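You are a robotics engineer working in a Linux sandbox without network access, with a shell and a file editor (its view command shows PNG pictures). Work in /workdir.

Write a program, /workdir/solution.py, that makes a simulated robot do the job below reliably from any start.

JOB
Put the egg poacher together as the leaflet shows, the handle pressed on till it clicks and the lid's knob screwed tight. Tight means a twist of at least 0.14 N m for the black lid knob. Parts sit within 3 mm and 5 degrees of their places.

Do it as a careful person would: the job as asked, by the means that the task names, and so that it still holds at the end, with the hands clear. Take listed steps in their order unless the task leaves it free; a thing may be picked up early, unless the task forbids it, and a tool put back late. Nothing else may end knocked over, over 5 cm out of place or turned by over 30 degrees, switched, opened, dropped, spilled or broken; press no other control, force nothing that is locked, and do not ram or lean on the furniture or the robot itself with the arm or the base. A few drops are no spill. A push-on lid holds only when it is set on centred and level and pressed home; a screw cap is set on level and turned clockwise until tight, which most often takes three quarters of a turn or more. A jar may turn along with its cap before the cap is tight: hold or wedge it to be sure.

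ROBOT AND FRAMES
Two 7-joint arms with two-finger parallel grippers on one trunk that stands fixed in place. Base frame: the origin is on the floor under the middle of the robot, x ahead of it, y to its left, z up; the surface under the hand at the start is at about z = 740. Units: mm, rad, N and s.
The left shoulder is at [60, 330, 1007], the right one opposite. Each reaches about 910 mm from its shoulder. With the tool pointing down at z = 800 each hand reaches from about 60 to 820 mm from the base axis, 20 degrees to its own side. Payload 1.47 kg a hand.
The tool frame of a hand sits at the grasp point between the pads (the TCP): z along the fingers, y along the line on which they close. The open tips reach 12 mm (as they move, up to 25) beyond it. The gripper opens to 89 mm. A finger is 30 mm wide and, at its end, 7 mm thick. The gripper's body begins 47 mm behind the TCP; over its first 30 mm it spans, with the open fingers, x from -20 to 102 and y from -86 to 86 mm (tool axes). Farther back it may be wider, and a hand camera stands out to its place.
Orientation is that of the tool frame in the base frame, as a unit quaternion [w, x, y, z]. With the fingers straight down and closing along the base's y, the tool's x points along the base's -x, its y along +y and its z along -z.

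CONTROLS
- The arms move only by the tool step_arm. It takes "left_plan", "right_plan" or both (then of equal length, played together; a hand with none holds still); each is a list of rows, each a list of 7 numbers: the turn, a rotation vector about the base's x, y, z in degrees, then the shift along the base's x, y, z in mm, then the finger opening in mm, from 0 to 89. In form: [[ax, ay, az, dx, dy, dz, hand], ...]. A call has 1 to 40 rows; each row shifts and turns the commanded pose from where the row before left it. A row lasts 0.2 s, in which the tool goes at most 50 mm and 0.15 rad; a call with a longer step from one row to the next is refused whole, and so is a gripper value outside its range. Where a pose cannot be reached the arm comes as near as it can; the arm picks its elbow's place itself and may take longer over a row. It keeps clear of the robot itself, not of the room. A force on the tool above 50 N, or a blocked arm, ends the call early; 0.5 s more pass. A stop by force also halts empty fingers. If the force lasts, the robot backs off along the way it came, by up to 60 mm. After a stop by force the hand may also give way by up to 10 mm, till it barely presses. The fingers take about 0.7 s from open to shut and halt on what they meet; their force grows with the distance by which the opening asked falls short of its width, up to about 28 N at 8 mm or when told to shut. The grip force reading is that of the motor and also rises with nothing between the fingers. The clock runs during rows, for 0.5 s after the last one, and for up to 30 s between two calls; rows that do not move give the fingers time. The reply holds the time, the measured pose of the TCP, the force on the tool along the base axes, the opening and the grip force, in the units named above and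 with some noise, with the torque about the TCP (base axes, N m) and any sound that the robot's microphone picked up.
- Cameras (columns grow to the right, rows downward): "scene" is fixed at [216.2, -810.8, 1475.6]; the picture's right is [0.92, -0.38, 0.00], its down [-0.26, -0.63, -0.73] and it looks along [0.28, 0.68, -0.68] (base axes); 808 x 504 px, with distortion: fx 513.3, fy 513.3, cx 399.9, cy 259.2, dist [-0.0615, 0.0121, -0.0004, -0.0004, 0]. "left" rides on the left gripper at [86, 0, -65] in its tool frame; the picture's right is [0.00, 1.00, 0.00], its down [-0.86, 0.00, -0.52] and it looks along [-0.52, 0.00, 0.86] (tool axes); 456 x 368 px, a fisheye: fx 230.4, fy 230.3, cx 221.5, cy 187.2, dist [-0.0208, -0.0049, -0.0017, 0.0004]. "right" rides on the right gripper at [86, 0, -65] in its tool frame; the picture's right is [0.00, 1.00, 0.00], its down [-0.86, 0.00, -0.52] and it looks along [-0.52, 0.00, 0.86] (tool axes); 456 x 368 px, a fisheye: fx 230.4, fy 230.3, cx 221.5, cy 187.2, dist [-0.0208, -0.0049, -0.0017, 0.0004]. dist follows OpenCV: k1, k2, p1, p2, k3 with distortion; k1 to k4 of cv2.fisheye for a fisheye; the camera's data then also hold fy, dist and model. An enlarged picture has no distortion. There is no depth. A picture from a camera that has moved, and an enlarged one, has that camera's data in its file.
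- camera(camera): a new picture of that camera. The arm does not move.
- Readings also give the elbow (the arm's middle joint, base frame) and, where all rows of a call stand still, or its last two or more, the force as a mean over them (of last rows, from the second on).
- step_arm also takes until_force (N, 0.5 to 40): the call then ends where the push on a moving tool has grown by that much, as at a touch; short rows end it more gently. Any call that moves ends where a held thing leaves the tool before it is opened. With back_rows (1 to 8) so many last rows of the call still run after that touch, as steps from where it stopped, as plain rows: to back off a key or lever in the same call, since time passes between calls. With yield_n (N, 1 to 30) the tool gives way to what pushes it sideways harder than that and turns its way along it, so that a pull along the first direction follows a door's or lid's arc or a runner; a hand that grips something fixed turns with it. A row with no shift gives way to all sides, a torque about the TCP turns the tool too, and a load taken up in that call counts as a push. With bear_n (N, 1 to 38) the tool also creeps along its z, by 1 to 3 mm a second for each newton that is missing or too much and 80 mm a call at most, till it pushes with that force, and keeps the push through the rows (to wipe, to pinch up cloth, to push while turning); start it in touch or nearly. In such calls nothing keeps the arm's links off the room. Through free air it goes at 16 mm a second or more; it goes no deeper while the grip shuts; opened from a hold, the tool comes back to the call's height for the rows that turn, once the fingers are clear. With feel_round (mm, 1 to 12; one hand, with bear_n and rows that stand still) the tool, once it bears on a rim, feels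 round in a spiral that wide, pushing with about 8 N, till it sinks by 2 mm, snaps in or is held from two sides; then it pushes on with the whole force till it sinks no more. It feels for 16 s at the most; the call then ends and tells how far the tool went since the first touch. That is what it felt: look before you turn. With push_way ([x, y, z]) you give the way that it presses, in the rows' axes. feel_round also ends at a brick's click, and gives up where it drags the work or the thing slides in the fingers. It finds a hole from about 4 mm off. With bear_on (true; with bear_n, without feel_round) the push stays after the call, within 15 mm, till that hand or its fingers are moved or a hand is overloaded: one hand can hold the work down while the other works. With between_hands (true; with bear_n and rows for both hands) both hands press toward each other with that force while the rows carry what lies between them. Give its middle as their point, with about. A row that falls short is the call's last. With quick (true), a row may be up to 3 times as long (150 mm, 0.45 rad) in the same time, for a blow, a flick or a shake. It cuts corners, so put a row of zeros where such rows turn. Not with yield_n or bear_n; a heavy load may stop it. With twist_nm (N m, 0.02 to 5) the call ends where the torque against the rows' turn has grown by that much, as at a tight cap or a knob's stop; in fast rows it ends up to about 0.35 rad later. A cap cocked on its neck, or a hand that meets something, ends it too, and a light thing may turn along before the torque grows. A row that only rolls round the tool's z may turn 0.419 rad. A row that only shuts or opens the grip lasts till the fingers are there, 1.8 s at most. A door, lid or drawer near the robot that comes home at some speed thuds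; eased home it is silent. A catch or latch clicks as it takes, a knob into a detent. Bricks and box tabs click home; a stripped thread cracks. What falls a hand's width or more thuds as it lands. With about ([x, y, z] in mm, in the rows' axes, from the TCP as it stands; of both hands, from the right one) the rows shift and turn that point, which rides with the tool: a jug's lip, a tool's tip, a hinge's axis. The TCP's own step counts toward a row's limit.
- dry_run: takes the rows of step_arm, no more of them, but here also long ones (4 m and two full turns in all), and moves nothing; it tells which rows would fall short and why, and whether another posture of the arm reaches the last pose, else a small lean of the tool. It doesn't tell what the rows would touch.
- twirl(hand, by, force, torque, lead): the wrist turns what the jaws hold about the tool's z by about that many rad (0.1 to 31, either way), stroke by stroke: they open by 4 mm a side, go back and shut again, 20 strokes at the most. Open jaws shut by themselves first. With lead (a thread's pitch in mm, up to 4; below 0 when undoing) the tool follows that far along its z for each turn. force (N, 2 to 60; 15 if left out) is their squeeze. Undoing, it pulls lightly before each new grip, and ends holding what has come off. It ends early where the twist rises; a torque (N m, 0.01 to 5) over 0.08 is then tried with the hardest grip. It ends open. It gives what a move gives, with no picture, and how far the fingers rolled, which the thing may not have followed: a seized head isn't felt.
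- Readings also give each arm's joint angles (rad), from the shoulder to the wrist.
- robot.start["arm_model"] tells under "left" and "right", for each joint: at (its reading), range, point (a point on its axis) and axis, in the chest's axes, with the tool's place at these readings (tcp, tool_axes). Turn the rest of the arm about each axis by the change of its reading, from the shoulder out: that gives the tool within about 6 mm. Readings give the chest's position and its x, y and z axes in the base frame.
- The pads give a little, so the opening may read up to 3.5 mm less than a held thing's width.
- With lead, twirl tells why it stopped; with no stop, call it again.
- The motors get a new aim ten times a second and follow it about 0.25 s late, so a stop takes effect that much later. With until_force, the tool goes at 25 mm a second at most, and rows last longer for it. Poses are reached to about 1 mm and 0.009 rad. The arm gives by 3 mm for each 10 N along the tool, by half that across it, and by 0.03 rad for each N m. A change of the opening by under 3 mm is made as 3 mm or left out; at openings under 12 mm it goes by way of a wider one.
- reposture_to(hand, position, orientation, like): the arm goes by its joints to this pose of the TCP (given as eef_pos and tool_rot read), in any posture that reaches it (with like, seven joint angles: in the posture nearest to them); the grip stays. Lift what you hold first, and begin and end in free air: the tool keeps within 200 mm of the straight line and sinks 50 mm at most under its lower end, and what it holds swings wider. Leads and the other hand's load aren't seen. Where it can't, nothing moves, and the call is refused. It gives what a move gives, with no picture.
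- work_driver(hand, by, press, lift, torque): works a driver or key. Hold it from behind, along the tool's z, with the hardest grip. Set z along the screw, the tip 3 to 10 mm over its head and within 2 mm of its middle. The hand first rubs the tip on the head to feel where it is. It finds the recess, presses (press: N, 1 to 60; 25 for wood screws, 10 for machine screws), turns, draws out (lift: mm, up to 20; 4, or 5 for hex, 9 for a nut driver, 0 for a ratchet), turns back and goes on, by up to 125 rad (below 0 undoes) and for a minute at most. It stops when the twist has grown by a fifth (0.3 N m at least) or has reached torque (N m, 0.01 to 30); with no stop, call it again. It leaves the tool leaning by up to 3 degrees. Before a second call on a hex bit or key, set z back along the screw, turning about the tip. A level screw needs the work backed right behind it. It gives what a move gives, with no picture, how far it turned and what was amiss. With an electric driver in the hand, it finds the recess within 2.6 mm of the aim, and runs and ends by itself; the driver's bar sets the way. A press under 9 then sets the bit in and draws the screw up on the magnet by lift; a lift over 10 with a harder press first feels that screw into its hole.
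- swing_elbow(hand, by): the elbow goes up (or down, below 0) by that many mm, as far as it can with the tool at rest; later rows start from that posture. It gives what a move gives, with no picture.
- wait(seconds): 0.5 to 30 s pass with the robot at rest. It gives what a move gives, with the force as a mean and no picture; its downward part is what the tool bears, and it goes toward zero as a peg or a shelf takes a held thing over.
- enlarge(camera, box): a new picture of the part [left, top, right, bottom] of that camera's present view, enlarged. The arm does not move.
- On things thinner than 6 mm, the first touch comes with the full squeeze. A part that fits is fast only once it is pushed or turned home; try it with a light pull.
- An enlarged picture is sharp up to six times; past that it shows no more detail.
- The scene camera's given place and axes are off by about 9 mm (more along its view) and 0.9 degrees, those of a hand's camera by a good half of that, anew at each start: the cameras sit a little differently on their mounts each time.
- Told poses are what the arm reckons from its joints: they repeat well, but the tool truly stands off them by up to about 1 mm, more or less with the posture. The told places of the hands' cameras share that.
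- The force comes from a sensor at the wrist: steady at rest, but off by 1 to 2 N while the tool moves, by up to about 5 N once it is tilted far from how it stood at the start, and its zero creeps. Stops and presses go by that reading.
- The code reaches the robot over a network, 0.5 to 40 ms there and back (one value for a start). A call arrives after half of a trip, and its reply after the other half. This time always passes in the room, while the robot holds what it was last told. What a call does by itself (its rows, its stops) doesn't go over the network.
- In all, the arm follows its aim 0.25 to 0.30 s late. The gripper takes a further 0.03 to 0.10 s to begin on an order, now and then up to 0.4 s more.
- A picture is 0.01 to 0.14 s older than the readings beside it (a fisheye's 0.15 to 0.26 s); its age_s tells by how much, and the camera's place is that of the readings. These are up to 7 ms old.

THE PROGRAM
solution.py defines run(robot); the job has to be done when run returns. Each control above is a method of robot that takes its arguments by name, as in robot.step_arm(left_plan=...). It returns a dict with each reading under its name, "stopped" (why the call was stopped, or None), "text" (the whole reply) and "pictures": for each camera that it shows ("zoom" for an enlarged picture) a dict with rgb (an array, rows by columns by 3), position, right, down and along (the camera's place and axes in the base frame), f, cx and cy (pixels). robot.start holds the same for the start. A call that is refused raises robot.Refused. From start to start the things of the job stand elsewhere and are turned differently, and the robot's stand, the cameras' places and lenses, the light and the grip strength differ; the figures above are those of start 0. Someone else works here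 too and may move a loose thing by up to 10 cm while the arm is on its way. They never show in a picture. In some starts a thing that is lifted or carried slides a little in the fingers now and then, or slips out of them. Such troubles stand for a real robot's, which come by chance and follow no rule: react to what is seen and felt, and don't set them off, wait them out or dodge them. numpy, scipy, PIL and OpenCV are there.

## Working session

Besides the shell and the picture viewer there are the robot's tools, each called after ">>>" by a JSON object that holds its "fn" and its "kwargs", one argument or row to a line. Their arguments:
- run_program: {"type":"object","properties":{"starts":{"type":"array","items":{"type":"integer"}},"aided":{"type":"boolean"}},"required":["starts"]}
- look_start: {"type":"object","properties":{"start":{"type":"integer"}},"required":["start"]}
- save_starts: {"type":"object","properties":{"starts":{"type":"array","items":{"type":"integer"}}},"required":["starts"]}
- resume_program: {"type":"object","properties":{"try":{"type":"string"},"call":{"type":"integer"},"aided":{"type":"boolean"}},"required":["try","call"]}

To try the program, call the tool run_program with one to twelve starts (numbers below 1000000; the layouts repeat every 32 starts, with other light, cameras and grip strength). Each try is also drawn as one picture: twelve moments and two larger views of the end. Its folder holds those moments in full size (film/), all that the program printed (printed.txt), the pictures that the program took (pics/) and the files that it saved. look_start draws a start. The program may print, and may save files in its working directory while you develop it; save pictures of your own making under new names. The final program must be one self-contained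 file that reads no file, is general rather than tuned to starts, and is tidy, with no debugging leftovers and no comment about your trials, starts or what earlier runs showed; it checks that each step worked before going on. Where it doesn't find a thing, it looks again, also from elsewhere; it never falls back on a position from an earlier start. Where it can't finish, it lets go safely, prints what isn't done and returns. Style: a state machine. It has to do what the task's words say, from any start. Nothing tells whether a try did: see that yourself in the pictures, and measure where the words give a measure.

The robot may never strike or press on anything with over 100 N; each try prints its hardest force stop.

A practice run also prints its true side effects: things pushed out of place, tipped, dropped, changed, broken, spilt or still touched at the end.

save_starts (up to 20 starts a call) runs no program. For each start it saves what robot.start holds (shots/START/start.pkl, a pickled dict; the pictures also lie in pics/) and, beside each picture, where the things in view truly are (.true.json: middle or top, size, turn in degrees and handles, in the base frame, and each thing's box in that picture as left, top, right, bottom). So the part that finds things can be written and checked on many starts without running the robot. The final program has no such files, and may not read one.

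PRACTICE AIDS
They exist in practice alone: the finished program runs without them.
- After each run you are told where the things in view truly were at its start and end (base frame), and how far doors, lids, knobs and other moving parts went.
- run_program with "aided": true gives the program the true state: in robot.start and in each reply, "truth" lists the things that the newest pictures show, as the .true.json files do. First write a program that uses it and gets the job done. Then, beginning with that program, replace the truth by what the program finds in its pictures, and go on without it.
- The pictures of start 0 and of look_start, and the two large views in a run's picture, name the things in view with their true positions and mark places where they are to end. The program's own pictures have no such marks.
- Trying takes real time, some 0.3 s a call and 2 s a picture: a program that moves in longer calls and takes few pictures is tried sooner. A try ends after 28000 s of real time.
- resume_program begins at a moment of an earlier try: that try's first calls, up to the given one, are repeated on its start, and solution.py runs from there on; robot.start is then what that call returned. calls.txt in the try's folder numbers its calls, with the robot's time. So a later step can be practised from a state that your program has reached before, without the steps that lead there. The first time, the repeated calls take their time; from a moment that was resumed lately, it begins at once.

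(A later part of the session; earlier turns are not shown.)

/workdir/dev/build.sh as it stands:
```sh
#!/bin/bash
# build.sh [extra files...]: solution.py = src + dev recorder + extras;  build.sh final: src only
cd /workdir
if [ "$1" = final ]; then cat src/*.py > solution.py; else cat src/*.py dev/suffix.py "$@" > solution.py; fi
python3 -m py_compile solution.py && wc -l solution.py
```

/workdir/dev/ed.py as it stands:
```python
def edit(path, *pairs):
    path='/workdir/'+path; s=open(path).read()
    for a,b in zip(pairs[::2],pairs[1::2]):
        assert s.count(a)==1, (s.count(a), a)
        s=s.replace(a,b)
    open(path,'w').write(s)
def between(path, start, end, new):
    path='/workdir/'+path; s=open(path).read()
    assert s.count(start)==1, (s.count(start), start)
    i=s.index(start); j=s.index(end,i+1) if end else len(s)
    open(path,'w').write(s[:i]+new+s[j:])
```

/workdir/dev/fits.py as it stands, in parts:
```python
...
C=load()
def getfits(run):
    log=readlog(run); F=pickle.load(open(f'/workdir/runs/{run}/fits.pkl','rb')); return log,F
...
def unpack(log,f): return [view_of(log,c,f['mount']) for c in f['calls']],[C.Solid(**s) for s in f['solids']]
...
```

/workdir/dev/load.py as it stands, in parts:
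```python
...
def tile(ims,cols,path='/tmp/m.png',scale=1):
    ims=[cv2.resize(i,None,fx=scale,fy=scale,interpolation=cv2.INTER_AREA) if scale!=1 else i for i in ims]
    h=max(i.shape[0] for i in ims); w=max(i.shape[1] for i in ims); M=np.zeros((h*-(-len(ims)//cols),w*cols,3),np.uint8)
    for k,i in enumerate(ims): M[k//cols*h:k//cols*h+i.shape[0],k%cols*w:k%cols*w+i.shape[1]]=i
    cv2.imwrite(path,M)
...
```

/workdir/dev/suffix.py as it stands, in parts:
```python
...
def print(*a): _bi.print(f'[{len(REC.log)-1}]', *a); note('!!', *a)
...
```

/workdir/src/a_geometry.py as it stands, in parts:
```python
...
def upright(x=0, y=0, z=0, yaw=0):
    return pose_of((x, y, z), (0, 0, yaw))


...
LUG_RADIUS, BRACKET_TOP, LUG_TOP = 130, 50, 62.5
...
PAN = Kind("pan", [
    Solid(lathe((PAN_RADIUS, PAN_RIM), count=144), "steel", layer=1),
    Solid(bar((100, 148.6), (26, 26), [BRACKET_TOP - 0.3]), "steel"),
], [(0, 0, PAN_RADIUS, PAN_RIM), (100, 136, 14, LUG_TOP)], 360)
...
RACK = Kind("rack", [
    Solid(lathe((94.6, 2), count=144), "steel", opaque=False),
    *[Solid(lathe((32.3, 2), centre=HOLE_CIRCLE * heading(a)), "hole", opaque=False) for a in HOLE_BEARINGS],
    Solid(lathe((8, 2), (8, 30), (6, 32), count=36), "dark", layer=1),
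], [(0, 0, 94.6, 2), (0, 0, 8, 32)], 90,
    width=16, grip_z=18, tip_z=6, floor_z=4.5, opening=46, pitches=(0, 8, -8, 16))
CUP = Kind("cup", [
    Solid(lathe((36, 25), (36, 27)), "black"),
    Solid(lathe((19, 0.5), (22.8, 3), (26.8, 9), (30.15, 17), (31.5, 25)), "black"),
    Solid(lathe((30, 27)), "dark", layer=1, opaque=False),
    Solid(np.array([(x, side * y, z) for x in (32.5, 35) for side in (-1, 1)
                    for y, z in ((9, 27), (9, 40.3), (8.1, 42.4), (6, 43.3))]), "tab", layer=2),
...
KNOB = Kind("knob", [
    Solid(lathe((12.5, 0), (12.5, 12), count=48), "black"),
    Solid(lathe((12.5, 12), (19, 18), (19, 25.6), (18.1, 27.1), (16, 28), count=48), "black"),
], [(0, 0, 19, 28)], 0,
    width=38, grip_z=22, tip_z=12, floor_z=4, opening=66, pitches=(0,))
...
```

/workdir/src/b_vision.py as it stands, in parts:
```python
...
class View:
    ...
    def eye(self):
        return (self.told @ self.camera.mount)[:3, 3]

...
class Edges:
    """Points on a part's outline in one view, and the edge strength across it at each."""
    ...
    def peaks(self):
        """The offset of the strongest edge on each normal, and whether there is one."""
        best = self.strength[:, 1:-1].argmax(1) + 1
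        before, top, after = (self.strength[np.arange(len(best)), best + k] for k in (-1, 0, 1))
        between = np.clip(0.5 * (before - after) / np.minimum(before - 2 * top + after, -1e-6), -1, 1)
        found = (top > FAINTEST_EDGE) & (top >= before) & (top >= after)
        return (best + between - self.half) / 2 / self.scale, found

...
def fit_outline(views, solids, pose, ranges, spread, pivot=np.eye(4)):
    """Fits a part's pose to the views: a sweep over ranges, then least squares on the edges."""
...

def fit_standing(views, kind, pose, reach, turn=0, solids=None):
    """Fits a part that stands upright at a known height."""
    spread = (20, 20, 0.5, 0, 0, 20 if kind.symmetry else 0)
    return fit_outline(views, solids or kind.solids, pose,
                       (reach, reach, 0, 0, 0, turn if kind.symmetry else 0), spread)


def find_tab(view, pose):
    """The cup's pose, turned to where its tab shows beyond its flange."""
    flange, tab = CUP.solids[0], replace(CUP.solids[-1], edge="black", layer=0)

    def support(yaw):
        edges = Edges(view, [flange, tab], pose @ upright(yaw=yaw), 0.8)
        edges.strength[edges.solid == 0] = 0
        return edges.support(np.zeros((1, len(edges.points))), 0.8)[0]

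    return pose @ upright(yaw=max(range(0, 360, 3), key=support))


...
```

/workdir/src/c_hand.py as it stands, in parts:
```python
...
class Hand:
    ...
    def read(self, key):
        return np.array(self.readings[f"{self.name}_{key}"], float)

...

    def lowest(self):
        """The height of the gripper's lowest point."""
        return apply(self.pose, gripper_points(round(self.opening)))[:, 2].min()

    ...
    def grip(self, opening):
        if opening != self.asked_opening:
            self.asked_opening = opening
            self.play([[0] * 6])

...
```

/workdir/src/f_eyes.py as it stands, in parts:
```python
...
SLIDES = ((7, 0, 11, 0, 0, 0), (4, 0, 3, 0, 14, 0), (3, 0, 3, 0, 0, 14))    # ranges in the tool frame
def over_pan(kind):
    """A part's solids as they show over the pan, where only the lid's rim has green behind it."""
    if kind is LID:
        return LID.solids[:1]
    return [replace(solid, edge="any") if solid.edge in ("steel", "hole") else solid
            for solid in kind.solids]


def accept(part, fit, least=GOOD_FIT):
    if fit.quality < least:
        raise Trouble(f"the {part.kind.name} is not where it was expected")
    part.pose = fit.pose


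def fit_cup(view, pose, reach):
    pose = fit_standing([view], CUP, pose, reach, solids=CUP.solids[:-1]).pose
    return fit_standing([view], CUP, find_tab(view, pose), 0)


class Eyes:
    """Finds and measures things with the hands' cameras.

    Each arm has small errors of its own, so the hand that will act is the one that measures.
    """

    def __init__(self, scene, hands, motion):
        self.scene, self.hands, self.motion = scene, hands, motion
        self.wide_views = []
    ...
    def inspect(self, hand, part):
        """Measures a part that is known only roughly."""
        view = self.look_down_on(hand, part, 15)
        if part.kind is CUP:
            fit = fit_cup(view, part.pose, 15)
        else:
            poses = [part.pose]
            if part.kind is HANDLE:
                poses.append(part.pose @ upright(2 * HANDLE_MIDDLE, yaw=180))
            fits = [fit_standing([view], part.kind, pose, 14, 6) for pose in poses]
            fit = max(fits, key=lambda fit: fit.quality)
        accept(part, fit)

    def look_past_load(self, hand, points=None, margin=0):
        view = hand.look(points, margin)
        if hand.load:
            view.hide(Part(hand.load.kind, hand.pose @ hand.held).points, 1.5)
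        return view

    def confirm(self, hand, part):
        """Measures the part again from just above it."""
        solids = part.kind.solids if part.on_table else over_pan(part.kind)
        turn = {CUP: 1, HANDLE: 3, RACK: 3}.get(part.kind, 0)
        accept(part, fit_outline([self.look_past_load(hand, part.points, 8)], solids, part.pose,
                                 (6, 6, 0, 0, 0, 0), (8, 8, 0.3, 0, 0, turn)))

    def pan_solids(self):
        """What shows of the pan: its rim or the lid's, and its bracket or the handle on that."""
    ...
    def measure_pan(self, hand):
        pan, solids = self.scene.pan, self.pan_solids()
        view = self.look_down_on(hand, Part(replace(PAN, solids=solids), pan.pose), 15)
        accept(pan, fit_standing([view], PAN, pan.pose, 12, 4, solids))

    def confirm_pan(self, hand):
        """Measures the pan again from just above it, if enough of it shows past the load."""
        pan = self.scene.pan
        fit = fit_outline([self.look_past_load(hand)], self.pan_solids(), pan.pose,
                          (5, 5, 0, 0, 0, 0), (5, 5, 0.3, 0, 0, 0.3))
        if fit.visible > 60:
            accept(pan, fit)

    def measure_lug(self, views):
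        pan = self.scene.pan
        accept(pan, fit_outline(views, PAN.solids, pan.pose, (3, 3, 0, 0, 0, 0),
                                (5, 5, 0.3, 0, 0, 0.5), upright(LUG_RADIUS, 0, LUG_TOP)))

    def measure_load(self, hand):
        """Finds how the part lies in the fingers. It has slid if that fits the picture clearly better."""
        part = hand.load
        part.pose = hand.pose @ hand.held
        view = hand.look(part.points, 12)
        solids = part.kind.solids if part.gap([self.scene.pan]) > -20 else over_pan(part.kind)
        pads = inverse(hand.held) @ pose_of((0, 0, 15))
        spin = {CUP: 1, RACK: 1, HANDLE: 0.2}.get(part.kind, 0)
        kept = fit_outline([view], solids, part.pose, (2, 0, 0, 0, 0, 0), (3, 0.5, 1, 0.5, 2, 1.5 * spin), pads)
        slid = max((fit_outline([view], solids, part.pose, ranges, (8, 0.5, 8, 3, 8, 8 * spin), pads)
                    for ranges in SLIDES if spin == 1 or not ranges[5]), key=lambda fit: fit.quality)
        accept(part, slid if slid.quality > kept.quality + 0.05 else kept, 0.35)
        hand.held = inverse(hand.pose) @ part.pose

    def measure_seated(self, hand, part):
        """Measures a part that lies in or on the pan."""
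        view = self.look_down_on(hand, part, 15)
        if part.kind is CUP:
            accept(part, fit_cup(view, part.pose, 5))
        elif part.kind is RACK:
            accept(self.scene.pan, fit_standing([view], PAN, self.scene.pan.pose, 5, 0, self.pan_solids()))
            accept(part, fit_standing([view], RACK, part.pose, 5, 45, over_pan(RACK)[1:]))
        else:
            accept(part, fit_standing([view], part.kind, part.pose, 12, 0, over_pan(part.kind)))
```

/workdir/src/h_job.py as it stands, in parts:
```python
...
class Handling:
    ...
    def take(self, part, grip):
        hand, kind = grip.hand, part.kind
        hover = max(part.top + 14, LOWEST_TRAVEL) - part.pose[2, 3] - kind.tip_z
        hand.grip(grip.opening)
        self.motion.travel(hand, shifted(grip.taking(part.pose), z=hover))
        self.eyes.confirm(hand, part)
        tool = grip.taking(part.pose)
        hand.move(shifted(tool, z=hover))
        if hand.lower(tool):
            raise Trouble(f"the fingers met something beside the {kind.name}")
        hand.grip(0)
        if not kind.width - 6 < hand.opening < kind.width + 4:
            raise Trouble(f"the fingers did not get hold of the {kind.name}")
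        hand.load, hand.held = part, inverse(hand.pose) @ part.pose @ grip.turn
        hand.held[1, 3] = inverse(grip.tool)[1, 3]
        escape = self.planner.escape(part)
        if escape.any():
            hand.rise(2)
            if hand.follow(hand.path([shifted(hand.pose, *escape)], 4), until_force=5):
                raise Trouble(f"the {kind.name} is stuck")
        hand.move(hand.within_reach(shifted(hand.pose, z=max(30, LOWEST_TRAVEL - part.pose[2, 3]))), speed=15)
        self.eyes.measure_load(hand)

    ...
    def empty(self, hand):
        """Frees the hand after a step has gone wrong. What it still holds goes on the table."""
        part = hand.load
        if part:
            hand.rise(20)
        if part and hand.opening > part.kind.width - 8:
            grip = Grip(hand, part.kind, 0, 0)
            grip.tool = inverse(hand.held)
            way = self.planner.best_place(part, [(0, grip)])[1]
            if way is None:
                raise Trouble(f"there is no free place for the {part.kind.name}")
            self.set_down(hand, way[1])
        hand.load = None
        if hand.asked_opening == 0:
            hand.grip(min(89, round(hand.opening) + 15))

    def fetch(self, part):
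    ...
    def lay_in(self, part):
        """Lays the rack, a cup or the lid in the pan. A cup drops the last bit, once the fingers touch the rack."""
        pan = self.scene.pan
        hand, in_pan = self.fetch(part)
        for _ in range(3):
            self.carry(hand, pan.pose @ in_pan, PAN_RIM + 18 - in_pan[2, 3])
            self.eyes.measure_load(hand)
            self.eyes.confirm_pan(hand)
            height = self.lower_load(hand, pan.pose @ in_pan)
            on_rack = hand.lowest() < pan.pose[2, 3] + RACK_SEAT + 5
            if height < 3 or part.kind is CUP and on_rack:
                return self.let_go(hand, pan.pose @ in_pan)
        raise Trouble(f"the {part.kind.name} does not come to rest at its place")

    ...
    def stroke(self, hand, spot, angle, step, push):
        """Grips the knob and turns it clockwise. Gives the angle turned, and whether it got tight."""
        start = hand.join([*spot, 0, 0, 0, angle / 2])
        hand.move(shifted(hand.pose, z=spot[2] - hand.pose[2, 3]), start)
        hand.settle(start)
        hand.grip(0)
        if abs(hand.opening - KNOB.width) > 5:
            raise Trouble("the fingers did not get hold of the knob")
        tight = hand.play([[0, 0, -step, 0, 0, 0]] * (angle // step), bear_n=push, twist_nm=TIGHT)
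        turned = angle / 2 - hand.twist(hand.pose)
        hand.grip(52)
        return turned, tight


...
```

```bash
cd /workdir/dev; python3 fits.py 021_start43:58,62 021_start41:19,20 -c 4 -s 1; grep -h "confirm_pan" ../runs/021_*/notes.txt | awk '{print $6,$8,$10,$11,$12,$13}' | tr '\n' '|' | cut -c1-2600
```

```text
1.00 126 [ 0.5 -0.7 -0.|0.96 95 [-0.6 -1.1 -0.2] [|0.95 106 [-0.4 -1.9 0.1] [0.|0.96 249 [0.6 0.1 0.1] [0.|0.96 251 [-1.3 -0.9 0.1] [|1.00 79 [-0.3 -1.8 0. ]|0.89 79 [-0.2 0.2 -0. ]|0.94 242 [-0.2 0.4 -0.1] [0.|0.97 87 [-0.8 -0.4 0.1] [0.|0.94 100 [ 0.7 -0.4 0.3]|0.90 241 [-0.8 -0.9 -0.1] [|0.83 100 [-0.1 -1.1 -0. ]|0.95 140 [ 0.6 -0.7 -0.1]|0.96 103 [-0.8 0.3 0.1] [|0.89 106 [-1.1 -0.2 0.2] [|0.92 254 [-1.3 -1. -0.1] [|0.74 120 [-0.7 -1.6 0.1] [|1.00 169 [-2. -0.7 -0.1] [|0.99 205 [ 0.7 -0.4 -0.2]|0.95 87 [ 0.1 -0.7 0.1]|0.94 96 [-0.2 -0.5 0.1] [0.|0.93 246 [-0.8 -0.2 -0. ]|0.95 127 [-0.7 -1.7 0.2] [|0.98 126 [ 0.2 -0. 0.1]|1.00 145 [ 0.1 -1.3 -0.1]|1.00 224 [ 1. 0.1 -0.1]|0.89 241 [-0.5 0.2 0.1] [0.|0.95 102 [-1.1 -1.3 0. ]|0.96 245 [-0.3 -1.4 0.1] [|0.96 105 [ 0.6 -0.3 0.2]|0.95 102 [-0.2 -0.2 0. ]|1.00 107 [ 0.8 -1.5 -0.|0.94 193 [0.1 0.3 0. ]|0.97 145 [-0.3 -0.5 0.2] [0.|0.96 122 [-0.9 -0.4 0.2] [|0.97 87 [ 0.1 -0.2 0.2]|0.96 249 [-2.1 -0.1 0.2] [|1.00 111 [ 0.2 -1.1 -0.|0.84 122 [ 0.7 -0.7 -0.1]|0.93 240 [-0.8 -0.5 -0.1] [0.|0.87 83 [ 0.4 -0.5 -0.1]|0.98 84 [-0.1 -0.6 -0. ]|0.95 250 [-0.8 0.1 0.1] [|0.99 125 [ 0.7 -1.4 0.|0.97 86 [ 0. -1.1 0.3]|0.80 90 [-1.4 -1. 0.1] [0.|0.63 117 [-0.7 -1.4 0. ]|0.97 245 [-0. -0.7 0.2] [|1.00 130 [ 0.9 -1.1 0.1]|0.96 99 [0.4 0.3 0.2] [|0.96 252 [-0.6 0.4 -0. ]|0.97 257 [-1. -1. 0.1] [|0.96 114 [-0.7 -0.6 0.2] [|1.00 119 [ 0.6 -1.5 0.|1.00 172 [-0.7 -1.9 -0.1] [0.|0.58 84 [-1.6 -1.1 0.1] [|0.56 80 [-0.4 0.1 0. ]|0.84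 74 [ 0.5 -0.1 0.2]|0.96 83 [-1. -0.9 0. ]|0.98 88 [-1.2 -1. -0. ]|0.96 254 [ 0.7 -0. -0.|0.97 260 [-0.6 -1.2 -0.2] [0.|0.91 117 [0.9 0.1 0.1] [|0.90 124 [ 0.1 -0.5 0.1]|0.97 116 [ 0.1 -0. 0.1]|0.96 97 [0.1 0.4 0.2] [|0.97 121 [-1.1 -0.9 0. ]|0.96 115 [-1.3 -0.5 0.3] [|0.95 108 [-0.5 -0.1 0.2] [0.|0.70 125 [-1.2 -2.5 0.1] [0.|0.71 127 [ 0. -0.2 0.|0.97 257 [-0.5 -1.1 -0. ]|0.98 260 [ 0.1 -0. -0.|0.97 259 [ 0.1 0.2 -0.|0.97 114 [ 2.8 -0.7 -0.|0.94 113 [ 1.4 -0.1 -0.|0.95 110 [ 1. 0. -0.]|1.00 88 [-1.4 -0.1 -0. ]|
```

View /tmp/m.png

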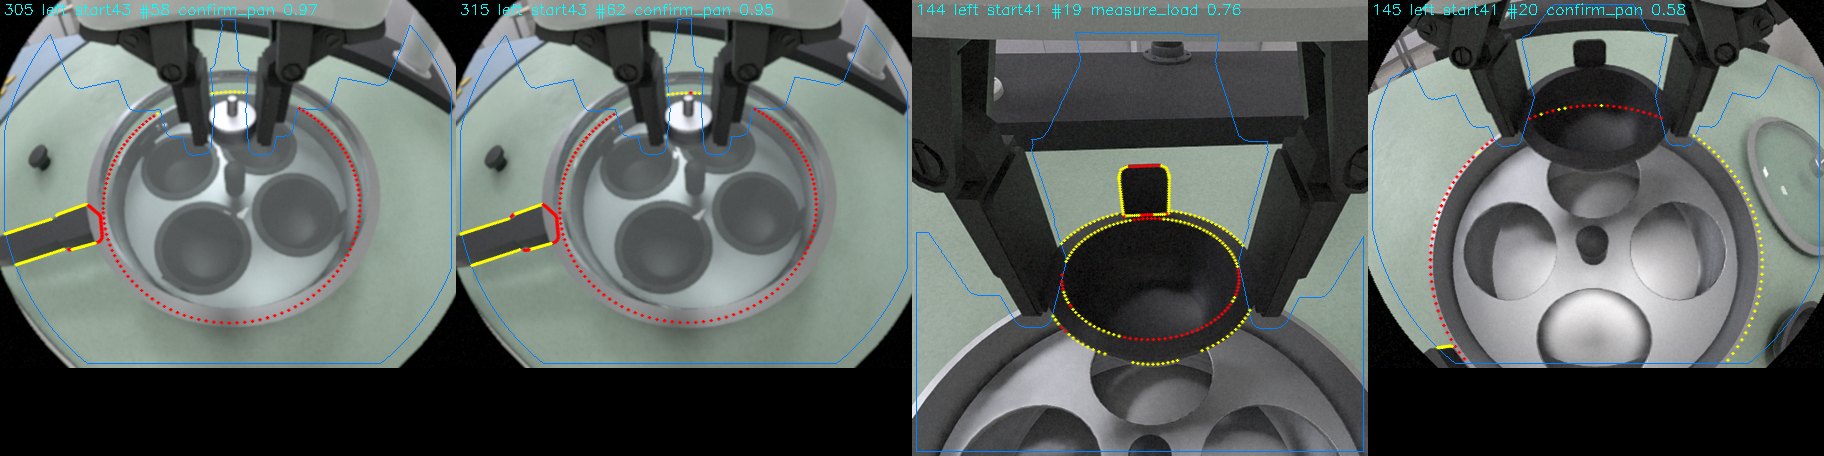

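```bash
cd /workdir/dev; cat > /tmp/t.py <<'EOF'
from fits import *
log,F=getfits('021_start41')
ims=[]
for i in (20,24):
    f=F[i]; (v,),solids=unpack(log,f)
    e=C.Edges(v,solids,f['pose'],2.5); off,found=e.peaks()
    print(np.round(off[e.solid==0],1), np.round(e.strength.max(1)[e.solid==0],1))
    im=v.rgb[::-1,::-1,::-1]; ims.append(cv2.resize(im[100:368,20:200],None,fx=3,fy=3,interpolation=cv2.INTER_CUBIC))
    g=np.clip(128+8*v.channels['green'][::-1,::-1],0,255).astype(np.uint8); ims.append(cv2.resize(np.dstack([g]*3)[100:368,20:200],None,fx=3,fy=3,interpolation=cv2.INTER_CUBIC))
tile(ims[:2],2)
EOF
PYTHONPATH=. python3 /tmp/t.py
```

```text
Traceback (most recent call last):
  File "/tmp/t.py", line 1, in <module>
    from fits import *
  File "/workdir/dev/fits.py", line 2, in <module>
    from load import *
  File "/workdir/dev/load.py", line 6, in <module>
    import pickle,cv2,numpy as np
ModuleNotFoundError: No module named 'cv2'
```

View /tmp/m.png

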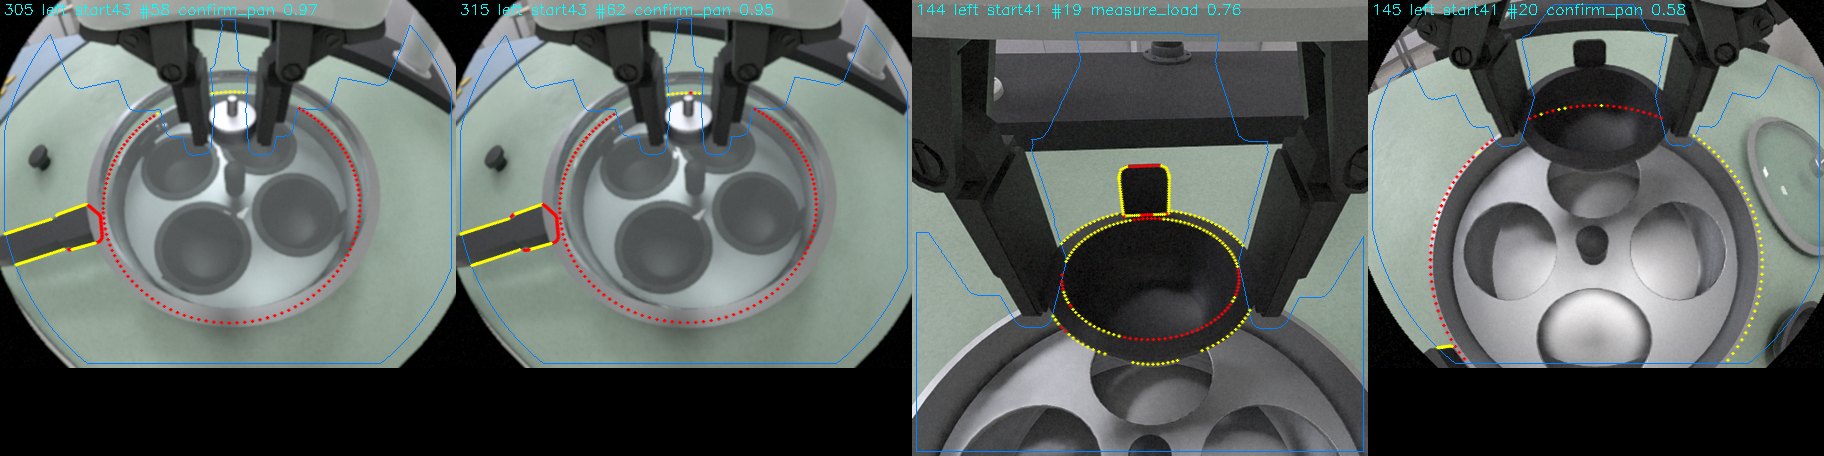

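```bash
cd /workdir/dev; echo $PYTHONPATH; cp /tmp/t.py tmp_t.py; python3 tmp_t.py
```

```text
[ 2.3  1.   1.2  1.1  1.1  1.1  1.   1.4  1.4  1.   1.   1.1  1.2  1.2
  1.2  1.3  1.   1.3  1.3  1.3  1.   1.3  1.   1.1  1.2  1.   1.   1.2
  0.9  1.1  0.8  1.   1.   1.1  4.  -2.3 -0.8 -1.3  2.5 -3.7  0.7  2.9
  2.9 -4.  -2.   4.1 -0.2  1.9  3.6  3.7  2.1 -0.1 -1.8  0.2 -3.   3.1
  2.7  0.   0.1  0.  -0.1  0.2 -0.1 -0.1  0.1  0.3  0.   0.3  0.1  0.2
  0.1 -0.1  0.1 -0.   0.2 -0.   0.   0.1 -0.2  0.1 -0.   0.1  0.   0.
  0.1 -0.1 -0.1  0.1  0.1  0.   0.2  0.2 -0.1  0.   2.1 -0.5] [0.2 0.9 0.7 0.8 0.9 0.8 0.9 0.9 0.8 0.9 0.8 0.9 0.8 0.7 0.8 0.8 0.7 0.6
 0.7 0.6 0.6 0.6 0.7 0.8 0.8 0.7 0.8 0.8 0.8 0.8 0.8 0.8 0.9 0.8 0.5 0.5
 0.5 0.5 0.4 0.5 0.5 0.3 0.4 0.4 0.2 0.3 0.3 0.4 0.5 0.3 0.3 0.2 0.4 0.3
 0.2 0.4 0.3 0.9 0.8 0.8 0.8 0.9 0.8 0.9 0.9 0.9 0.9 0.9 0.9 0.9 0.9 1.
 0.7 0.8 0.8 0.9 0.9 0.8 0.8 0.8 0.7 0.8 0.8 0.7 0.7 0.7 0.7 0.7 0.7 0.8
 0.6 0.7 0.8 0.8 0.2 0.2]
[ 0.6  0.6  0.9  0.8  0.8  0.9  0.5  0.9  0.9  0.8  0.8  0.7  0.9  0.7
  1.   0.8  0.9  1.2  1.2  1.   1.   0.9  0.8  0.9  0.8  0.7  0.8  0.8
  0.6  0.9  1.   0.6  0.6  0.7  1.6  0.  -0.1  1.5  3.2  0.5  2.2  1.
 -3.2  0.8  1.  -3.5  3.5 -3.8 -1.   3.  -1.4 -3.3 -1.7  0.2 -0.1  4.1
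  0.1  0.3  0.   0.2  0.1  0.1  0.   0.1  0.1  0.   0.1  0.1  0.2  0.2
  0.3  0.3  0.2  0.5  0.2  0.1 -0.   0.   0.   0.2  0.2  0.1 -0.   0.1
 -0.1  0.1  0.2 -0.   0.2 -0.1  0.4  0.  -0.1  0.1] [0.7 0.8 0.8 0.8 0.8 0.8 0.8 0.9 0.8 0.8 0.8 0.8 0.8 0.8 0.7 0.7 0.7 0.6
 0.6 0.6 0.6 0.7 0.7 0.7 0.8 0.8 0.8 0.8 0.8 0.8 0.7 0.7 0.7 0.9 0.2 0.2
 0.2 0.3 0.3 0.3 0.4 0.1 0.3 0.5 0.4 0.3 0.5 0.3 0.2 0.3 0.2 0.1 0.3 0.2
 0.3 0.2 0.8 0.8 0.8 0.7 0.8 0.8 0.8 0.9 0.9 0.9 0.9 0.8 0.9 0.8 0.9 0.8
 0.9 0.8 0.8 0.8 0.7 0.7 0.8 0.8 0.8 0.7 0.8 0.7 0.6 0.7 0.7 0.7 0.7 0.7
 0.7 0.8 0.8 0.8]
```

View /tmp/m.png

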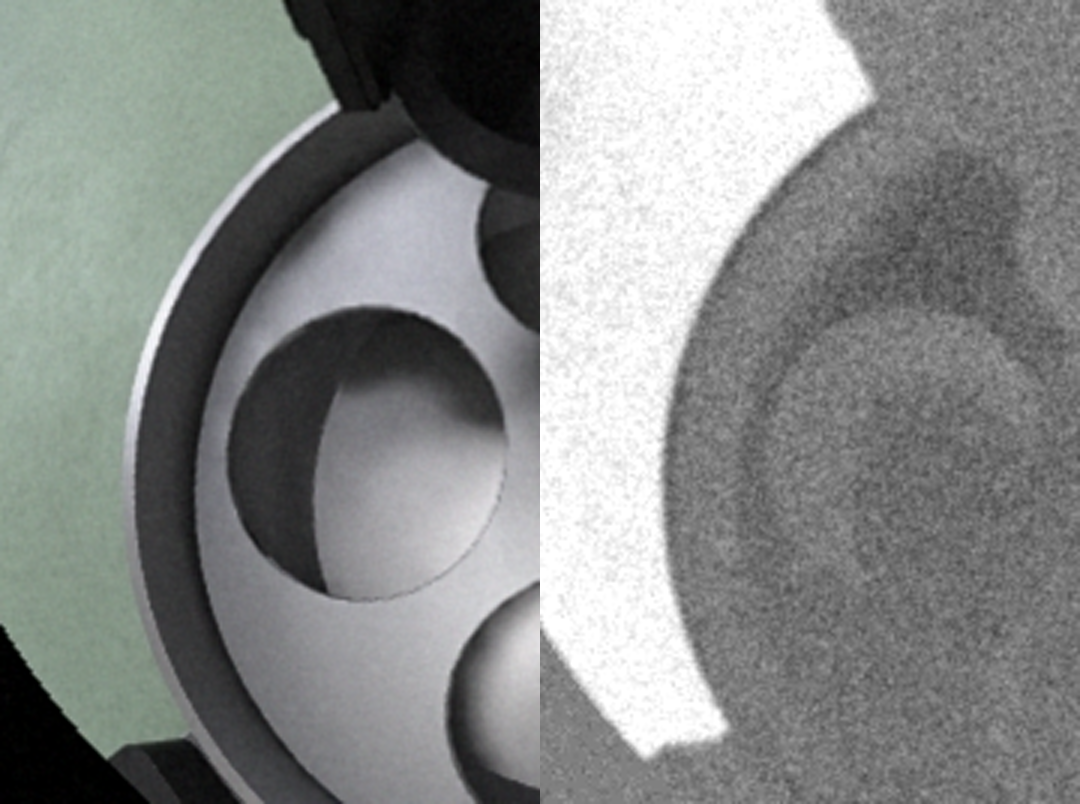

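```bash
cd /workdir/dev; cat > tmp_e.py <<'EOF'
from ed import *
between('src/b_vision.py','def fit_standing(','def find_tab(','''def fit_standing(views, solids, pose, reach, turn=0, pivot=np.eye(4)):
    """Fits a part that stands upright at a known height, within a reach and a turn of the pose."""
    fit = fit_outline(views, solids, pose, (reach, reach, 0, 0, 0, turn * (turn > 3)),
                      (reach + 1, reach + 1, 1, 0, 0, turn), pivot)
    fit.pose[2, 3] = pose[2, 3]
    return fit


def likeliest(first, *others):
    """The first fit, unless another one is clearly better."""
    best = max(others, key=lambda fit: fit.quality)
    return best if best.quality > first.quality + 0.05 else first


''')
between('src/f_eyes.py','def fit_cup(','class Eyes','''def fit_cup(view, pose, reach):
    pose = fit_standing([view], CUP.solids[:-1], pose, reach).pose
    return fit_standing([view], CUP.solids, find_tab(view, pose), 0, 3)


''')
edit('src/f_eyes.py',
'fit_standing([view], part.kind, pose, 14, 6) for pose in poses]','fit_standing([view], part.kind.solids, pose, 14, 6) for pose in poses]',
'''        accept(part, fit_outline([self.look_past_load(hand, part.points, 8)], solids, part.pose,
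                                 (6, 6, 0, 0, 0, 0), (8, 8, 0.3, 0, 0, turn)))
''','''        view = self.look_past_load(hand, part.points, 8)
        accept(part, fit_standing([view], solids, part.pose, 6, turn))
''',
'fit_standing([view], PAN, pan.pose, 12, 4, solids)','fit_standing([view], solids, pan.pose, 12, 4)',
'''        pan = self.scene.pan
        fit = fit_outline([self.look_past_load(hand)], self.pan_solids(), pan.pose,
                          (5, 5, 0, 0, 0, 0), (5, 5, 0.3, 0, 0, 0.3))
''','''        pan, view = self.scene.pan, self.look_past_load(hand)
        fit = likeliest(*(fit_standing([view], self.pan_solids(), pan.pose, reach, 0.3) for reach in (0, 5)))
''',
'''        accept(pan, fit_outline(views, PAN.solids, pan.pose, (3, 3, 0, 0, 0, 0),
                                (5, 5, 0.3, 0, 0, 0.5), upright(LUG_RADIUS, 0, LUG_TOP)))
''','''        accept(pan, fit_standing(views, PAN.solids, pan.pose, 3, 0.5, upright(LUG_RADIUS, 0, LUG_TOP)))
''',
'''        slid = max((fit_outline([view], solids, part.pose, ranges, (8, 0.5, 8, 3, 8, 8 * spin), pads)
                    for ranges in SLIDES if spin == 1 or not ranges[5]), key=lambda fit: fit.quality)
        accept(part, slid if slid.quality > kept.quality + 0.05 else kept, 0.35)
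''','''        slid = [fit_outline([view], solids, part.pose, ranges, (8, 0.5, 8, 3, 8, 8 * spin), pads)
                for ranges in SLIDES if spin == 1 or not ranges[5]]
        accept(part, likeliest(kept, *slid), 0.35)
''',
'fit_standing([view], PAN, self.scene.pan.pose, 5, 0, self.pan_solids())','fit_standing([view], self.pan_solids(), self.scene.pan.pose, 5, 1)',
'fit_standing([view], RACK, part.pose, 5, 45, over_pan(RACK)[1:])','fit_standing([view], over_pan(RACK)[1:], part.pose, 5, 45)',
'fit_standing([view], part.kind, part.pose, 12, 0, over_pan(part.kind))','fit_standing([view], over_pan(part.kind), part.pose, 12)')
edit('src/h_job.py',
'''        hand.grip(0)
        if not kind.width - 6 < hand.opening < kind.width + 4:
''','''        hand.grip(kind.width - 6)
        if not hand.holds(kind.width):
''',
'if part and hand.opening > part.kind.width - 8:','if part and hand.holds(part.kind.width):',
'''        if hand.asked_opening == 0:
            hand.grip(min(89, round(hand.opening) + 15))
''','''        hand.grip(min(89, round(hand.opening) + 15))
''',
'''        if abs(hand.opening - KNOB.width) > 5:
''','''        if not hand.holds(KNOB.width):
''',
'if height < 3 or part.kind is CUP and on_rack:','if height < 3 or part.kind is CUP and (height < 8 or on_rack):')
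edit('src/c_hand.py','''    def lowest(self):''','''    def holds(self, width):
        """Whether the fingers squeeze a thing of about this width."""
        return self.read("grip_force") > 8 and abs(self.opening - width) < 5

    def lowest(self):''')
EOF
python3 tmp_e.py; ./build.sh; grep -h "put at" -B3 ../runs/021_*/notes.txt | awk '/measure_load/{k=$4} /put at/{a[k]=a[k]" "$4} END{for(k in a) print k, a[k]}'
```

```text
1911 solution.py
lid  1.5 1.1 1.2 1.2 1.3 1.3 0.9 1.8 1.1 6.5 7.5 1.3 0.9 6.8 7.7 7.6 -0.7 -0.1
knob  0.1 -0.1 -0.6
cup  2.8 8.5 7.7 6.6 5.5 4.3 -4.2 6.0 5.7 5.7 6.1 6.8 5.1 8.2 5.5 5.6 5.2 4.8 5.3 5.7 5.1 -0.6 7.7 7.7 5.6 6.2 5.4 7.9 4.1 3.6 4.3 6.1 4.8 5.2 -1.2 5.9 -1.1 5.7 6.1 5.2 6.4 -1.2 4.1 5.9 6.4 6.1 -1.3 5.0 5.3 -0.8 5.9 -1.3 3.5 5.6 4.9 -1.4 6.5 -1.2 8.4 4.7 6.1 6.1 5.9 7.8 8.4 10.9
rack  1.3 1.4 1.4 1.9 1.7 1.8 1.2 2.3 1.7 0.9 1.3 0.9
```

>>> {"fn": "run_program", "kwargs": {
  "starts": [2,11,13,44,45,46,47,64,65,66],
  "aided": true
}}

```text
start 2: the program ran to its end; ended at 607 s after 366 calls; force stops 0; side effects: none; picture: runs/022_start2/film.png
truly, at the start (base frame, mm): steel poaching pan middle [596.0, -97.0, 772.0], turned -48.0 degrees; cup rack middle [511.0, -346.0, 756.0], turned -81.0 degrees; black poaching cup middle [739.0, 131.0, 761.0], turned -132.0 degrees; black poaching cup middle [712.0, 277.0, 761.0], turned 46.0 degrees; black poaching cup middle [573.0, 448.0, 761.0], turned -60.0 degrees; black poaching cup middle [473.0, 329.0, 761.0], turned 79.0 degrees; glass poacher lid middle [565.0, 155.0, 766.0], turned -90.0 degrees; black lid knob middle [726.0, -357.0, 754.0], turned 40.0 degrees; clip-on pan handle middle [753.0, -486.0, 749.0], turned 53.0 degrees
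truly, at the end (base frame, mm): steel poaching pan middle [595.0, -96.0, 772.0], turned -47.0 degrees; cup rack middle [579.0, -79.0, 797.0], turned -47.0 degrees; black poaching cup middle [577.0, -133.0, 781.0], turned -93.0 degrees; black poaching cup middle [634.0, -81.0, 781.0], turned -2.0 degrees; black poaching cup middle [525.0, -77.0, 781.0], turned 178.0 degrees; black poaching cup middle [582.0, -26.0, 781.0], turned 89.0 degrees; glass poacher lid middle [580.0, -79.0, 823.0], turned -105.0 degrees; black lid knob middle [838.0, -300.0, 756.0], turned 65.0 degrees; clip-on pan handle middle [714.0, -225.0, 799.0], turned -47.0 degrees
[276] SET_KNOB: stopped in row 6 (right hand): the held thing left the tool; the commanded pose is now the measured one
[305] SET_KNOB: the knob is not where it was expected
[333] SET_KNOB: the knob is not where it was expected
[363] SET_KNOB: the knob is not where it was expected
[366] Not done: the knob is not on; the knob is not tight
[366] end; cpu 24

start 11: the program ran to its end; ended at 631 s after 370 calls; force stops 0; side effects: none; picture: runs/022_start11/film.png
truly, at the start (base frame, mm): steel poaching pan middle [642.0, 41.0, 772.0], turned -46.0 degrees; cup rack middle [501.0, -171.0, 756.0], turned -89.0 degrees; black poaching cup middle [765.0, 217.0, 761.0], turned -15.0 degrees; black poaching cup middle [756.0, 396.0, 761.0], turned -84.0 degrees; black poaching cup middle [723.0, 542.0, 761.0], turned 150.0 degrees; black poaching cup middle [497.0, 561.0, 761.0], turned -145.0 degrees; glass poacher lid middle [585.0, 322.0, 766.0], turned -98.0 degrees; black lid knob middle [690.0, -230.0, 754.0], turned -11.0 degrees; clip-on pan handle middle [774.0, -421.0, 749.0],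 turned -46.0 degrees
truly, at the end (base frame, mm): steel poaching pan middle [642.0, 43.0, 772.0], turned -45.0 degrees; cup rack middle [627.0, 59.0, 797.0], turned -45.0 degrees; black poaching cup middle [679.0, 59.0, 781.0], turned 0.0 degrees; black poaching cup middle [625.0, 6.0, 781.0], turned -90.0 degrees; black poaching cup middle [625.0, 113.0, 781.0], turned 92.0 degrees; black poaching cup middle [573.0, 60.0, 781.0], turned -179.0 degrees; glass poacher lid middle [627.0, 60.0, 823.0], turned -114.0 degrees; black lid knob middle [627.0, 60.0, 853.0], turned 1.0 degrees; clip-on pan handle middle [766.0, -81.0, 799.0], turned -45.0 degrees
[230] SEAT_LID: the lid is not where it was expected
[370] The egg poacher is put together.
[370] end; cpu 19

start 13: the program ran to its end; ended at 736 s after 436 calls; force stops 0; side effects: none; picture: runs/022_start13/film.png
truly, at the start (base frame, mm): steel poaching pan middle [655.0, -1.0, 772.0], turned -51.0 degrees; cup rack middle [527.0, -182.0, 756.0], turned -82.0 degrees; black poaching cup middle [763.0, 219.0, 761.0], turned 168.0 degrees; black poaching cup middle [757.0, 338.0, 761.0], turned -2.0 degrees; black poaching cup middle [692.0, 512.0, 761.0], turned -40.0 degrees; black poaching cup middle [588.0, 558.0, 761.0], turned 91.0 degrees; glass poacher lid middle [578.0, 283.0, 766.0], turned -77.0 degrees; black lid knob middle [657.0, -462.0, 754.0], turned -177.0 degrees; clip-on pan handle middle [841.0, -278.0, 749.0], turned -146.0 degrees
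truly, at the end (base frame, mm): steel poaching pan middle [657.0, 1.0, 772.0], turned -50.0 degrees; cup rack middle [641.0, 18.0, 797.0], turned -50.0 degrees; black poaching cup middle [638.0, -35.0, 781.0], turned -96.0 degrees; black poaching cup middle [696.0, 13.0, 781.0], turned -5.0 degrees; black poaching cup middle [589.0, 24.0, 781.0], turned 175.0 degrees; black poaching cup middle [646.0, 71.0, 781.0], turned 85.0 degrees; glass poacher lid middle [642.0, 20.0, 823.0], turned -109.0 degrees; black lid knob middle [642.0, 20.0, 853.0], turned -142.0 degrees; clip-on pan handle middle [769.0, -134.0, 799.0], turned -50.0 degrees
[66] HOOK_HANDLE: the fingers did not get hold of the handle
[102] HOOK_HANDLE: stopped in row 5 (right hand): the held thing left the tool; the commanded pose is now the measured one
[436] The egg poacher is put together.
[436] end; cpu 25

start 44: the program ran to its end; ended at 767 s after 453 calls; force stops 0; side effects: none; picture: runs/022_start44/film.png
truly, at the start (base frame, mm): steel poaching pan middle [600.0, 29.0, 772.0], turned 180.0 degrees; cup rack middle [453.0, -224.0, 756.0], turned 63.0 degrees; black poaching cup middle [801.0, 267.0, 761.0], turned 60.0 degrees; black poaching cup middle [877.0, 414.0, 761.0], turned 116.0 degrees; black poaching cup middle [720.0, 443.0, 761.0], turned 10.0 degrees; black poaching cup middle [551.0, 454.0, 761.0], turned 125.0 degrees; glass poacher lid middle [597.0, 258.0, 766.0], turned -93.0 degrees; black lid knob middle [750.0, -264.0, 754.0], turned -1.0 degrees; clip-on pan handle middle [676.0, -443.0, 749.0], turned 26.0 degrees
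truly, at the end (base frame, mm): steel poaching pan middle [603.0, 30.0, 772.0], turned -180.0 degrees; cup rack middle [626.0, 29.0, 797.0], turned 90.0 degrees; black poaching cup middle [589.0, 68.0, 781.0], turned 135.0 degrees; black poaching cup middle [664.0, -9.0, 781.0], turned -45.0 degrees; black poaching cup middle [589.0, -9.0, 781.0], turned -135.0 degrees; black poaching cup middle [664.0, 68.0, 781.0], turned 45.0 degrees; glass poacher lid middle [627.0, 31.0, 823.0], turned -129.0 degrees; black lid knob middle [627.0, 31.0, 853.0], turned 24.0 degrees; clip-on pan handle middle [428.0, 29.0, 799.0], turned -180.0 degrees
[156] SEAT_CUP: the cup is not where it was expected
[453] The egg poacher is put together.
[453] end; cpu 33

start 45: the program ran to its end; ended at 673 s after 390 calls; force stops 0; side effects: none; picture: runs/022_start45/film.png
truly, at the start (base frame, mm): steel poaching pan middle [655.0, -1.0, 772.0], turned -51.0 degrees; cup rack middle [527.0, -182.0, 756.0], turned -82.0 degrees; black poaching cup middle [763.0, 219.0, 761.0], turned 168.0 degrees; black poaching cup middle [757.0, 338.0, 761.0], turned -2.0 degrees; black poaching cup middle [692.0, 512.0, 761.0], turned -40.0 degrees; black poaching cup middle [588.0, 558.0, 761.0], turned 91.0 degrees; glass poacher lid middle [578.0, 283.0, 766.0], turned -77.0 degrees; black lid knob middle [657.0, -462.0, 754.0], turned -177.0 degrees; clip-on pan handle middle [841.0, -278.0, 749.0], turned -146.0 degrees
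truly, at the end (base frame, mm): steel poaching pan middle [658.0, 0.0, 772.0], turned -51.0 degrees; cup rack middle [643.0, 19.0, 797.0], turned -50.0 degrees; black poaching cup middle [637.0, -35.0, 781.0], turned -95.0 degrees; black poaching cup middle [697.0, 13.0, 781.0], turned -5.0 degrees; black poaching cup middle [590.0, 23.0, 781.0], turned 173.0 degrees; black poaching cup middle [649.0, 72.0, 781.0], turned 84.0 degrees; glass poacher lid middle [644.0, 19.0, 823.0], turned -100.0 degrees; black lid knob middle [644.0, 19.0, 853.0], turned -133.0 degrees; clip-on pan handle middle [769.0, -135.0, 799.0], turned -50.0 degrees
[279] SET_KNOB: the knob is not where it was expected
[390] The egg poacher is put together.
[390] end; cpu 20

start 46: the program ran to its end; ended at 724 s after 427 calls; force stops 0; side effects: none; picture: runs/022_start46/film.png
truly, at the start (base frame, mm): steel poaching pan middle [596.0, 53.0, 772.0], turned -48.0 degrees; cup rack middle [573.0, -141.0, 756.0], turned -43.0 degrees; black poaching cup middle [682.0, 145.0, 761.0], turned -12.0 degrees; black poaching cup middle [739.0, 434.0, 761.0], turned 28.0 degrees; black poaching cup middle [643.0, 556.0, 761.0], turned 55.0 degrees; black poaching cup middle [527.0, 563.0, 761.0], turned 153.0 degrees; glass poacher lid middle [535.0, 310.0, 766.0], turned -92.0 degrees; black lid knob middle [763.0, -164.0, 754.0], turned -73.0 degrees; clip-on pan handle middle [700.0, -409.0, 749.0], turned -70.0 degrees; leaflet middle [893.0, 148.0, 873.0], turned -84.0 degrees
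truly, at the end (base frame, mm): steel poaching pan middle [597.0, 52.0, 772.0], turned -48.0 degrees; cup rack middle [582.0, 69.0, 797.0], turned -48.0 degrees; black poaching cup middle [579.0, 16.0, 781.0], turned -93.0 degrees; black poaching cup middle [637.0, 67.0, 781.0], turned -1.0 degrees; black poaching cup middle [586.0, 125.0, 781.0], turned 87.0 degrees; black poaching cup middle [528.0, 73.0, 781.0], turned 177.0 degrees; glass poacher lid middle [583.0, 69.0, 823.0], turned -109.0 degrees; black lid knob middle [583.0, 69.0, 853.0], turned -54.0 degrees; clip-on pan handle middle [716.0, -77.0, 799.0], turned -47.0 degrees
[262] SEAT_CUP: the cup is not where it was expected
[427] The egg poacher is put together.
[427] end; cpu 24

start 47: the program ran to its end; ended at 618 s after 364 calls; force stops 0; side effects: none; picture: runs/022_start47/film.png
truly, at the start (base frame, mm): steel poaching pan middle [595.0, -2.0, 772.0], turned -47.0 degrees; cup rack middle [477.0, -190.0, 756.0], turned -74.0 degrees; black poaching cup middle [736.0, 116.0, 761.0], turned -11.0 degrees; black poaching cup middle [840.0, 312.0, 761.0], turned -81.0 degrees; black poaching cup middle [680.0, 419.0, 761.0], turned -179.0 degrees; black poaching cup middle [373.0, 455.0, 761.0], turned -62.0 degrees; glass poacher lid middle [565.0, 255.0, 766.0], turned -90.0 degrees; black lid knob middle [609.0, -419.0, 754.0], turned -102.0 degrees; clip-on pan handle middle [815.0, -304.0, 749.0], turned 28.0 degrees
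truly, at the end (base frame, mm): steel poaching pan middle [598.0, -2.0, 772.0], turned -47.0 degrees; cup rack middle [582.0, 16.0, 797.0], turned -47.0 degrees; black poaching cup middle [637.0, 13.0, 781.0], turned -2.0 degrees; black poaching cup middle [579.0, -39.0, 781.0], turned -92.0 degrees; black poaching cup middle [584.0, 70.0, 781.0], turned 88.0 degrees; black poaching cup middle [529.0, 17.0, 781.0], turned 177.0 degrees; glass poacher lid middle [582.0, 16.0, 823.0], turned -108.0 degrees; black lid knob middle [582.0, 16.0, 853.0], turned -59.0 degrees; clip-on pan handle middle [717.0, -130.0, 799.0], turned -47.0 degrees
[364] The egg poacher is put together.
[364] end; cpu 21

start 64: the program ran to its end; ended at 639 s after 380 calls; force stops 0; side effects: none; picture: runs/022_start64/film.png
truly, at the start (base frame, mm): steel poaching pan middle [614.0, -53.0, 772.0], turned -51.0 degrees; cup rack middle [564.0, -221.0, 756.0], turned -50.0 degrees; black poaching cup middle [714.0, 110.0, 761.0], turned -56.0 degrees; black poaching cup middle [718.0, 261.0, 761.0], turned 68.0 degrees; black poaching cup middle [643.0, 393.0, 761.0], turned 9.0 degrees; black poaching cup middle [462.0, 410.0, 761.0], turned -142.0 degrees; glass poacher lid middle [510.0, 212.0, 766.0], turned -93.0 degrees; black lid knob middle [640.0, -413.0, 754.0], turned 78.0 degrees; clip-on pan handle middle [517.0, -510.0, 749.0], turned 148.0 degrees
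truly, at the end (base frame, mm): steel poaching pan middle [616.0, -51.0, 772.0], turned -51.0 degrees; cup rack middle [601.0, -32.0, 797.0], turned -51.0 degrees; black poaching cup middle [596.0, -87.0, 781.0], turned -96.0 degrees; black poaching cup middle [656.0, -38.0, 781.0], turned -8.0 degrees; black poaching cup middle [607.0, 22.0, 781.0], turned 85.0 degrees; black poaching cup middle [549.0, -26.0, 781.0], turned 174.0 degrees; glass poacher lid middle [602.0, -33.0, 823.0], turned -114.0 degrees; black lid knob middle [602.0, -33.0, 853.0], turned 105.0 degrees; clip-on pan handle middle [726.0, -187.0, 799.0], turned -51.0 degrees
[262] SET_KNOB: the knob is not where it was expected
[380] The egg poacher is put together.
[380] end; cpu 21

start 65: the program ran to its end; ended at 675 s after 407 calls; force stops 0; side effects: none; picture: runs/022_start65/film.png
truly, at the start (base frame, mm): steel poaching pan middle [596.0, -47.0, 772.0], turned -48.0 degrees; cup rack middle [533.0, -331.0, 756.0], turned 7.0 degrees; black poaching cup middle [714.0, 49.0, 761.0], turned -51.0 degrees; black poaching cup middle [738.0, 339.0, 761.0], turned 71.0 degrees; black poaching cup middle [641.0, 493.0, 761.0], turned -64.0 degrees; black poaching cup middle [474.0, 474.0, 761.0], turned 11.0 degrees; glass poacher lid middle [519.0, 232.0, 766.0], turned -104.0 degrees; black lid knob middle [720.0, -258.0, 754.0], turned -152.0 degrees; clip-on pan handle middle [645.0, -497.0, 749.0], turned -170.0 degrees
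truly, at the end (base frame, mm): steel poaching pan middle [598.0, -46.0, 772.0], turned -49.0 degrees; cup rack middle [584.0, -28.0, 797.0], turned 41.0 degrees; black poaching cup middle [588.0, 26.0, 781.0], turned 86.0 degrees; black poaching cup middle [638.0, -32.0, 781.0], turned -4.0 degrees; black poaching cup middle [530.0, -23.0, 781.0], turned 176.0 degrees; black poaching cup middle [581.0, -80.0, 781.0], turned -94.0 degrees; glass poacher lid middle [582.0, -28.0, 823.0], turned -124.0 degrees; black lid knob middle [582.0, -28.0, 853.0], turned -139.0 degrees; clip-on pan handle middle [714.0, -177.0, 799.0], turned -49.0 degrees
[115] SEAT_RACK: stopped in row 7 (right hand): the held thing left the tool; the commanded pose is now the measured one
[407] The egg poacher is put together.
[407] end; cpu 24

start 66: the program ran to its end; ended at 576 s after 343 calls; force stops 0; side effects: none; picture: runs/022_start66/film.png
truly, at the start (base frame, mm): steel poaching pan middle [596.0, -97.0, 772.0], turned -48.0 degrees; cup rack middle [511.0, -346.0, 756.0], turned -81.0 degrees; black poaching cup middle [739.0, 131.0, 761.0], turned -132.0 degrees; black poaching cup middle [712.0, 277.0, 761.0], turned 46.0 degrees; black poaching cup middle [573.0, 448.0, 761.0], turned -60.0 degrees; black poaching cup middle [473.0, 329.0, 761.0], turned 79.0 degrees; glass poacher lid middle [565.0, 155.0, 766.0], turned -90.0 degrees; black lid knob middle [726.0, -357.0, 754.0], turned 40.0 degrees; clip-on pan handle middle [753.0, -486.0, 749.0], turned 53.0 degrees
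truly, at the end (base frame, mm): steel poaching pan middle [595.0, -97.0, 772.0], turned -48.0 degrees; cup rack middle [579.0, -79.0, 797.0], turned -47.0 degrees; black poaching cup middle [577.0, -133.0, 781.0], turned -92.0 degrees; black poaching cup middle [633.0, -82.0, 781.0], turned -3.0 degrees; black poaching cup middle [526.0, -77.0, 781.0], turned 179.0 degrees; black poaching cup middle [581.0, -27.0, 781.0], turned 88.0 degrees; glass poacher lid middle [580.0, -79.0, 823.0], turned -105.0 degrees; black lid knob middle [580.0, -79.0, 853.0], turned 80.0 degrees; clip-on pan handle middle [714.0, -226.0, 799.0], turned -47.0 degrees
[343] The egg poacher is put together.
[343] end; cpu 20
```

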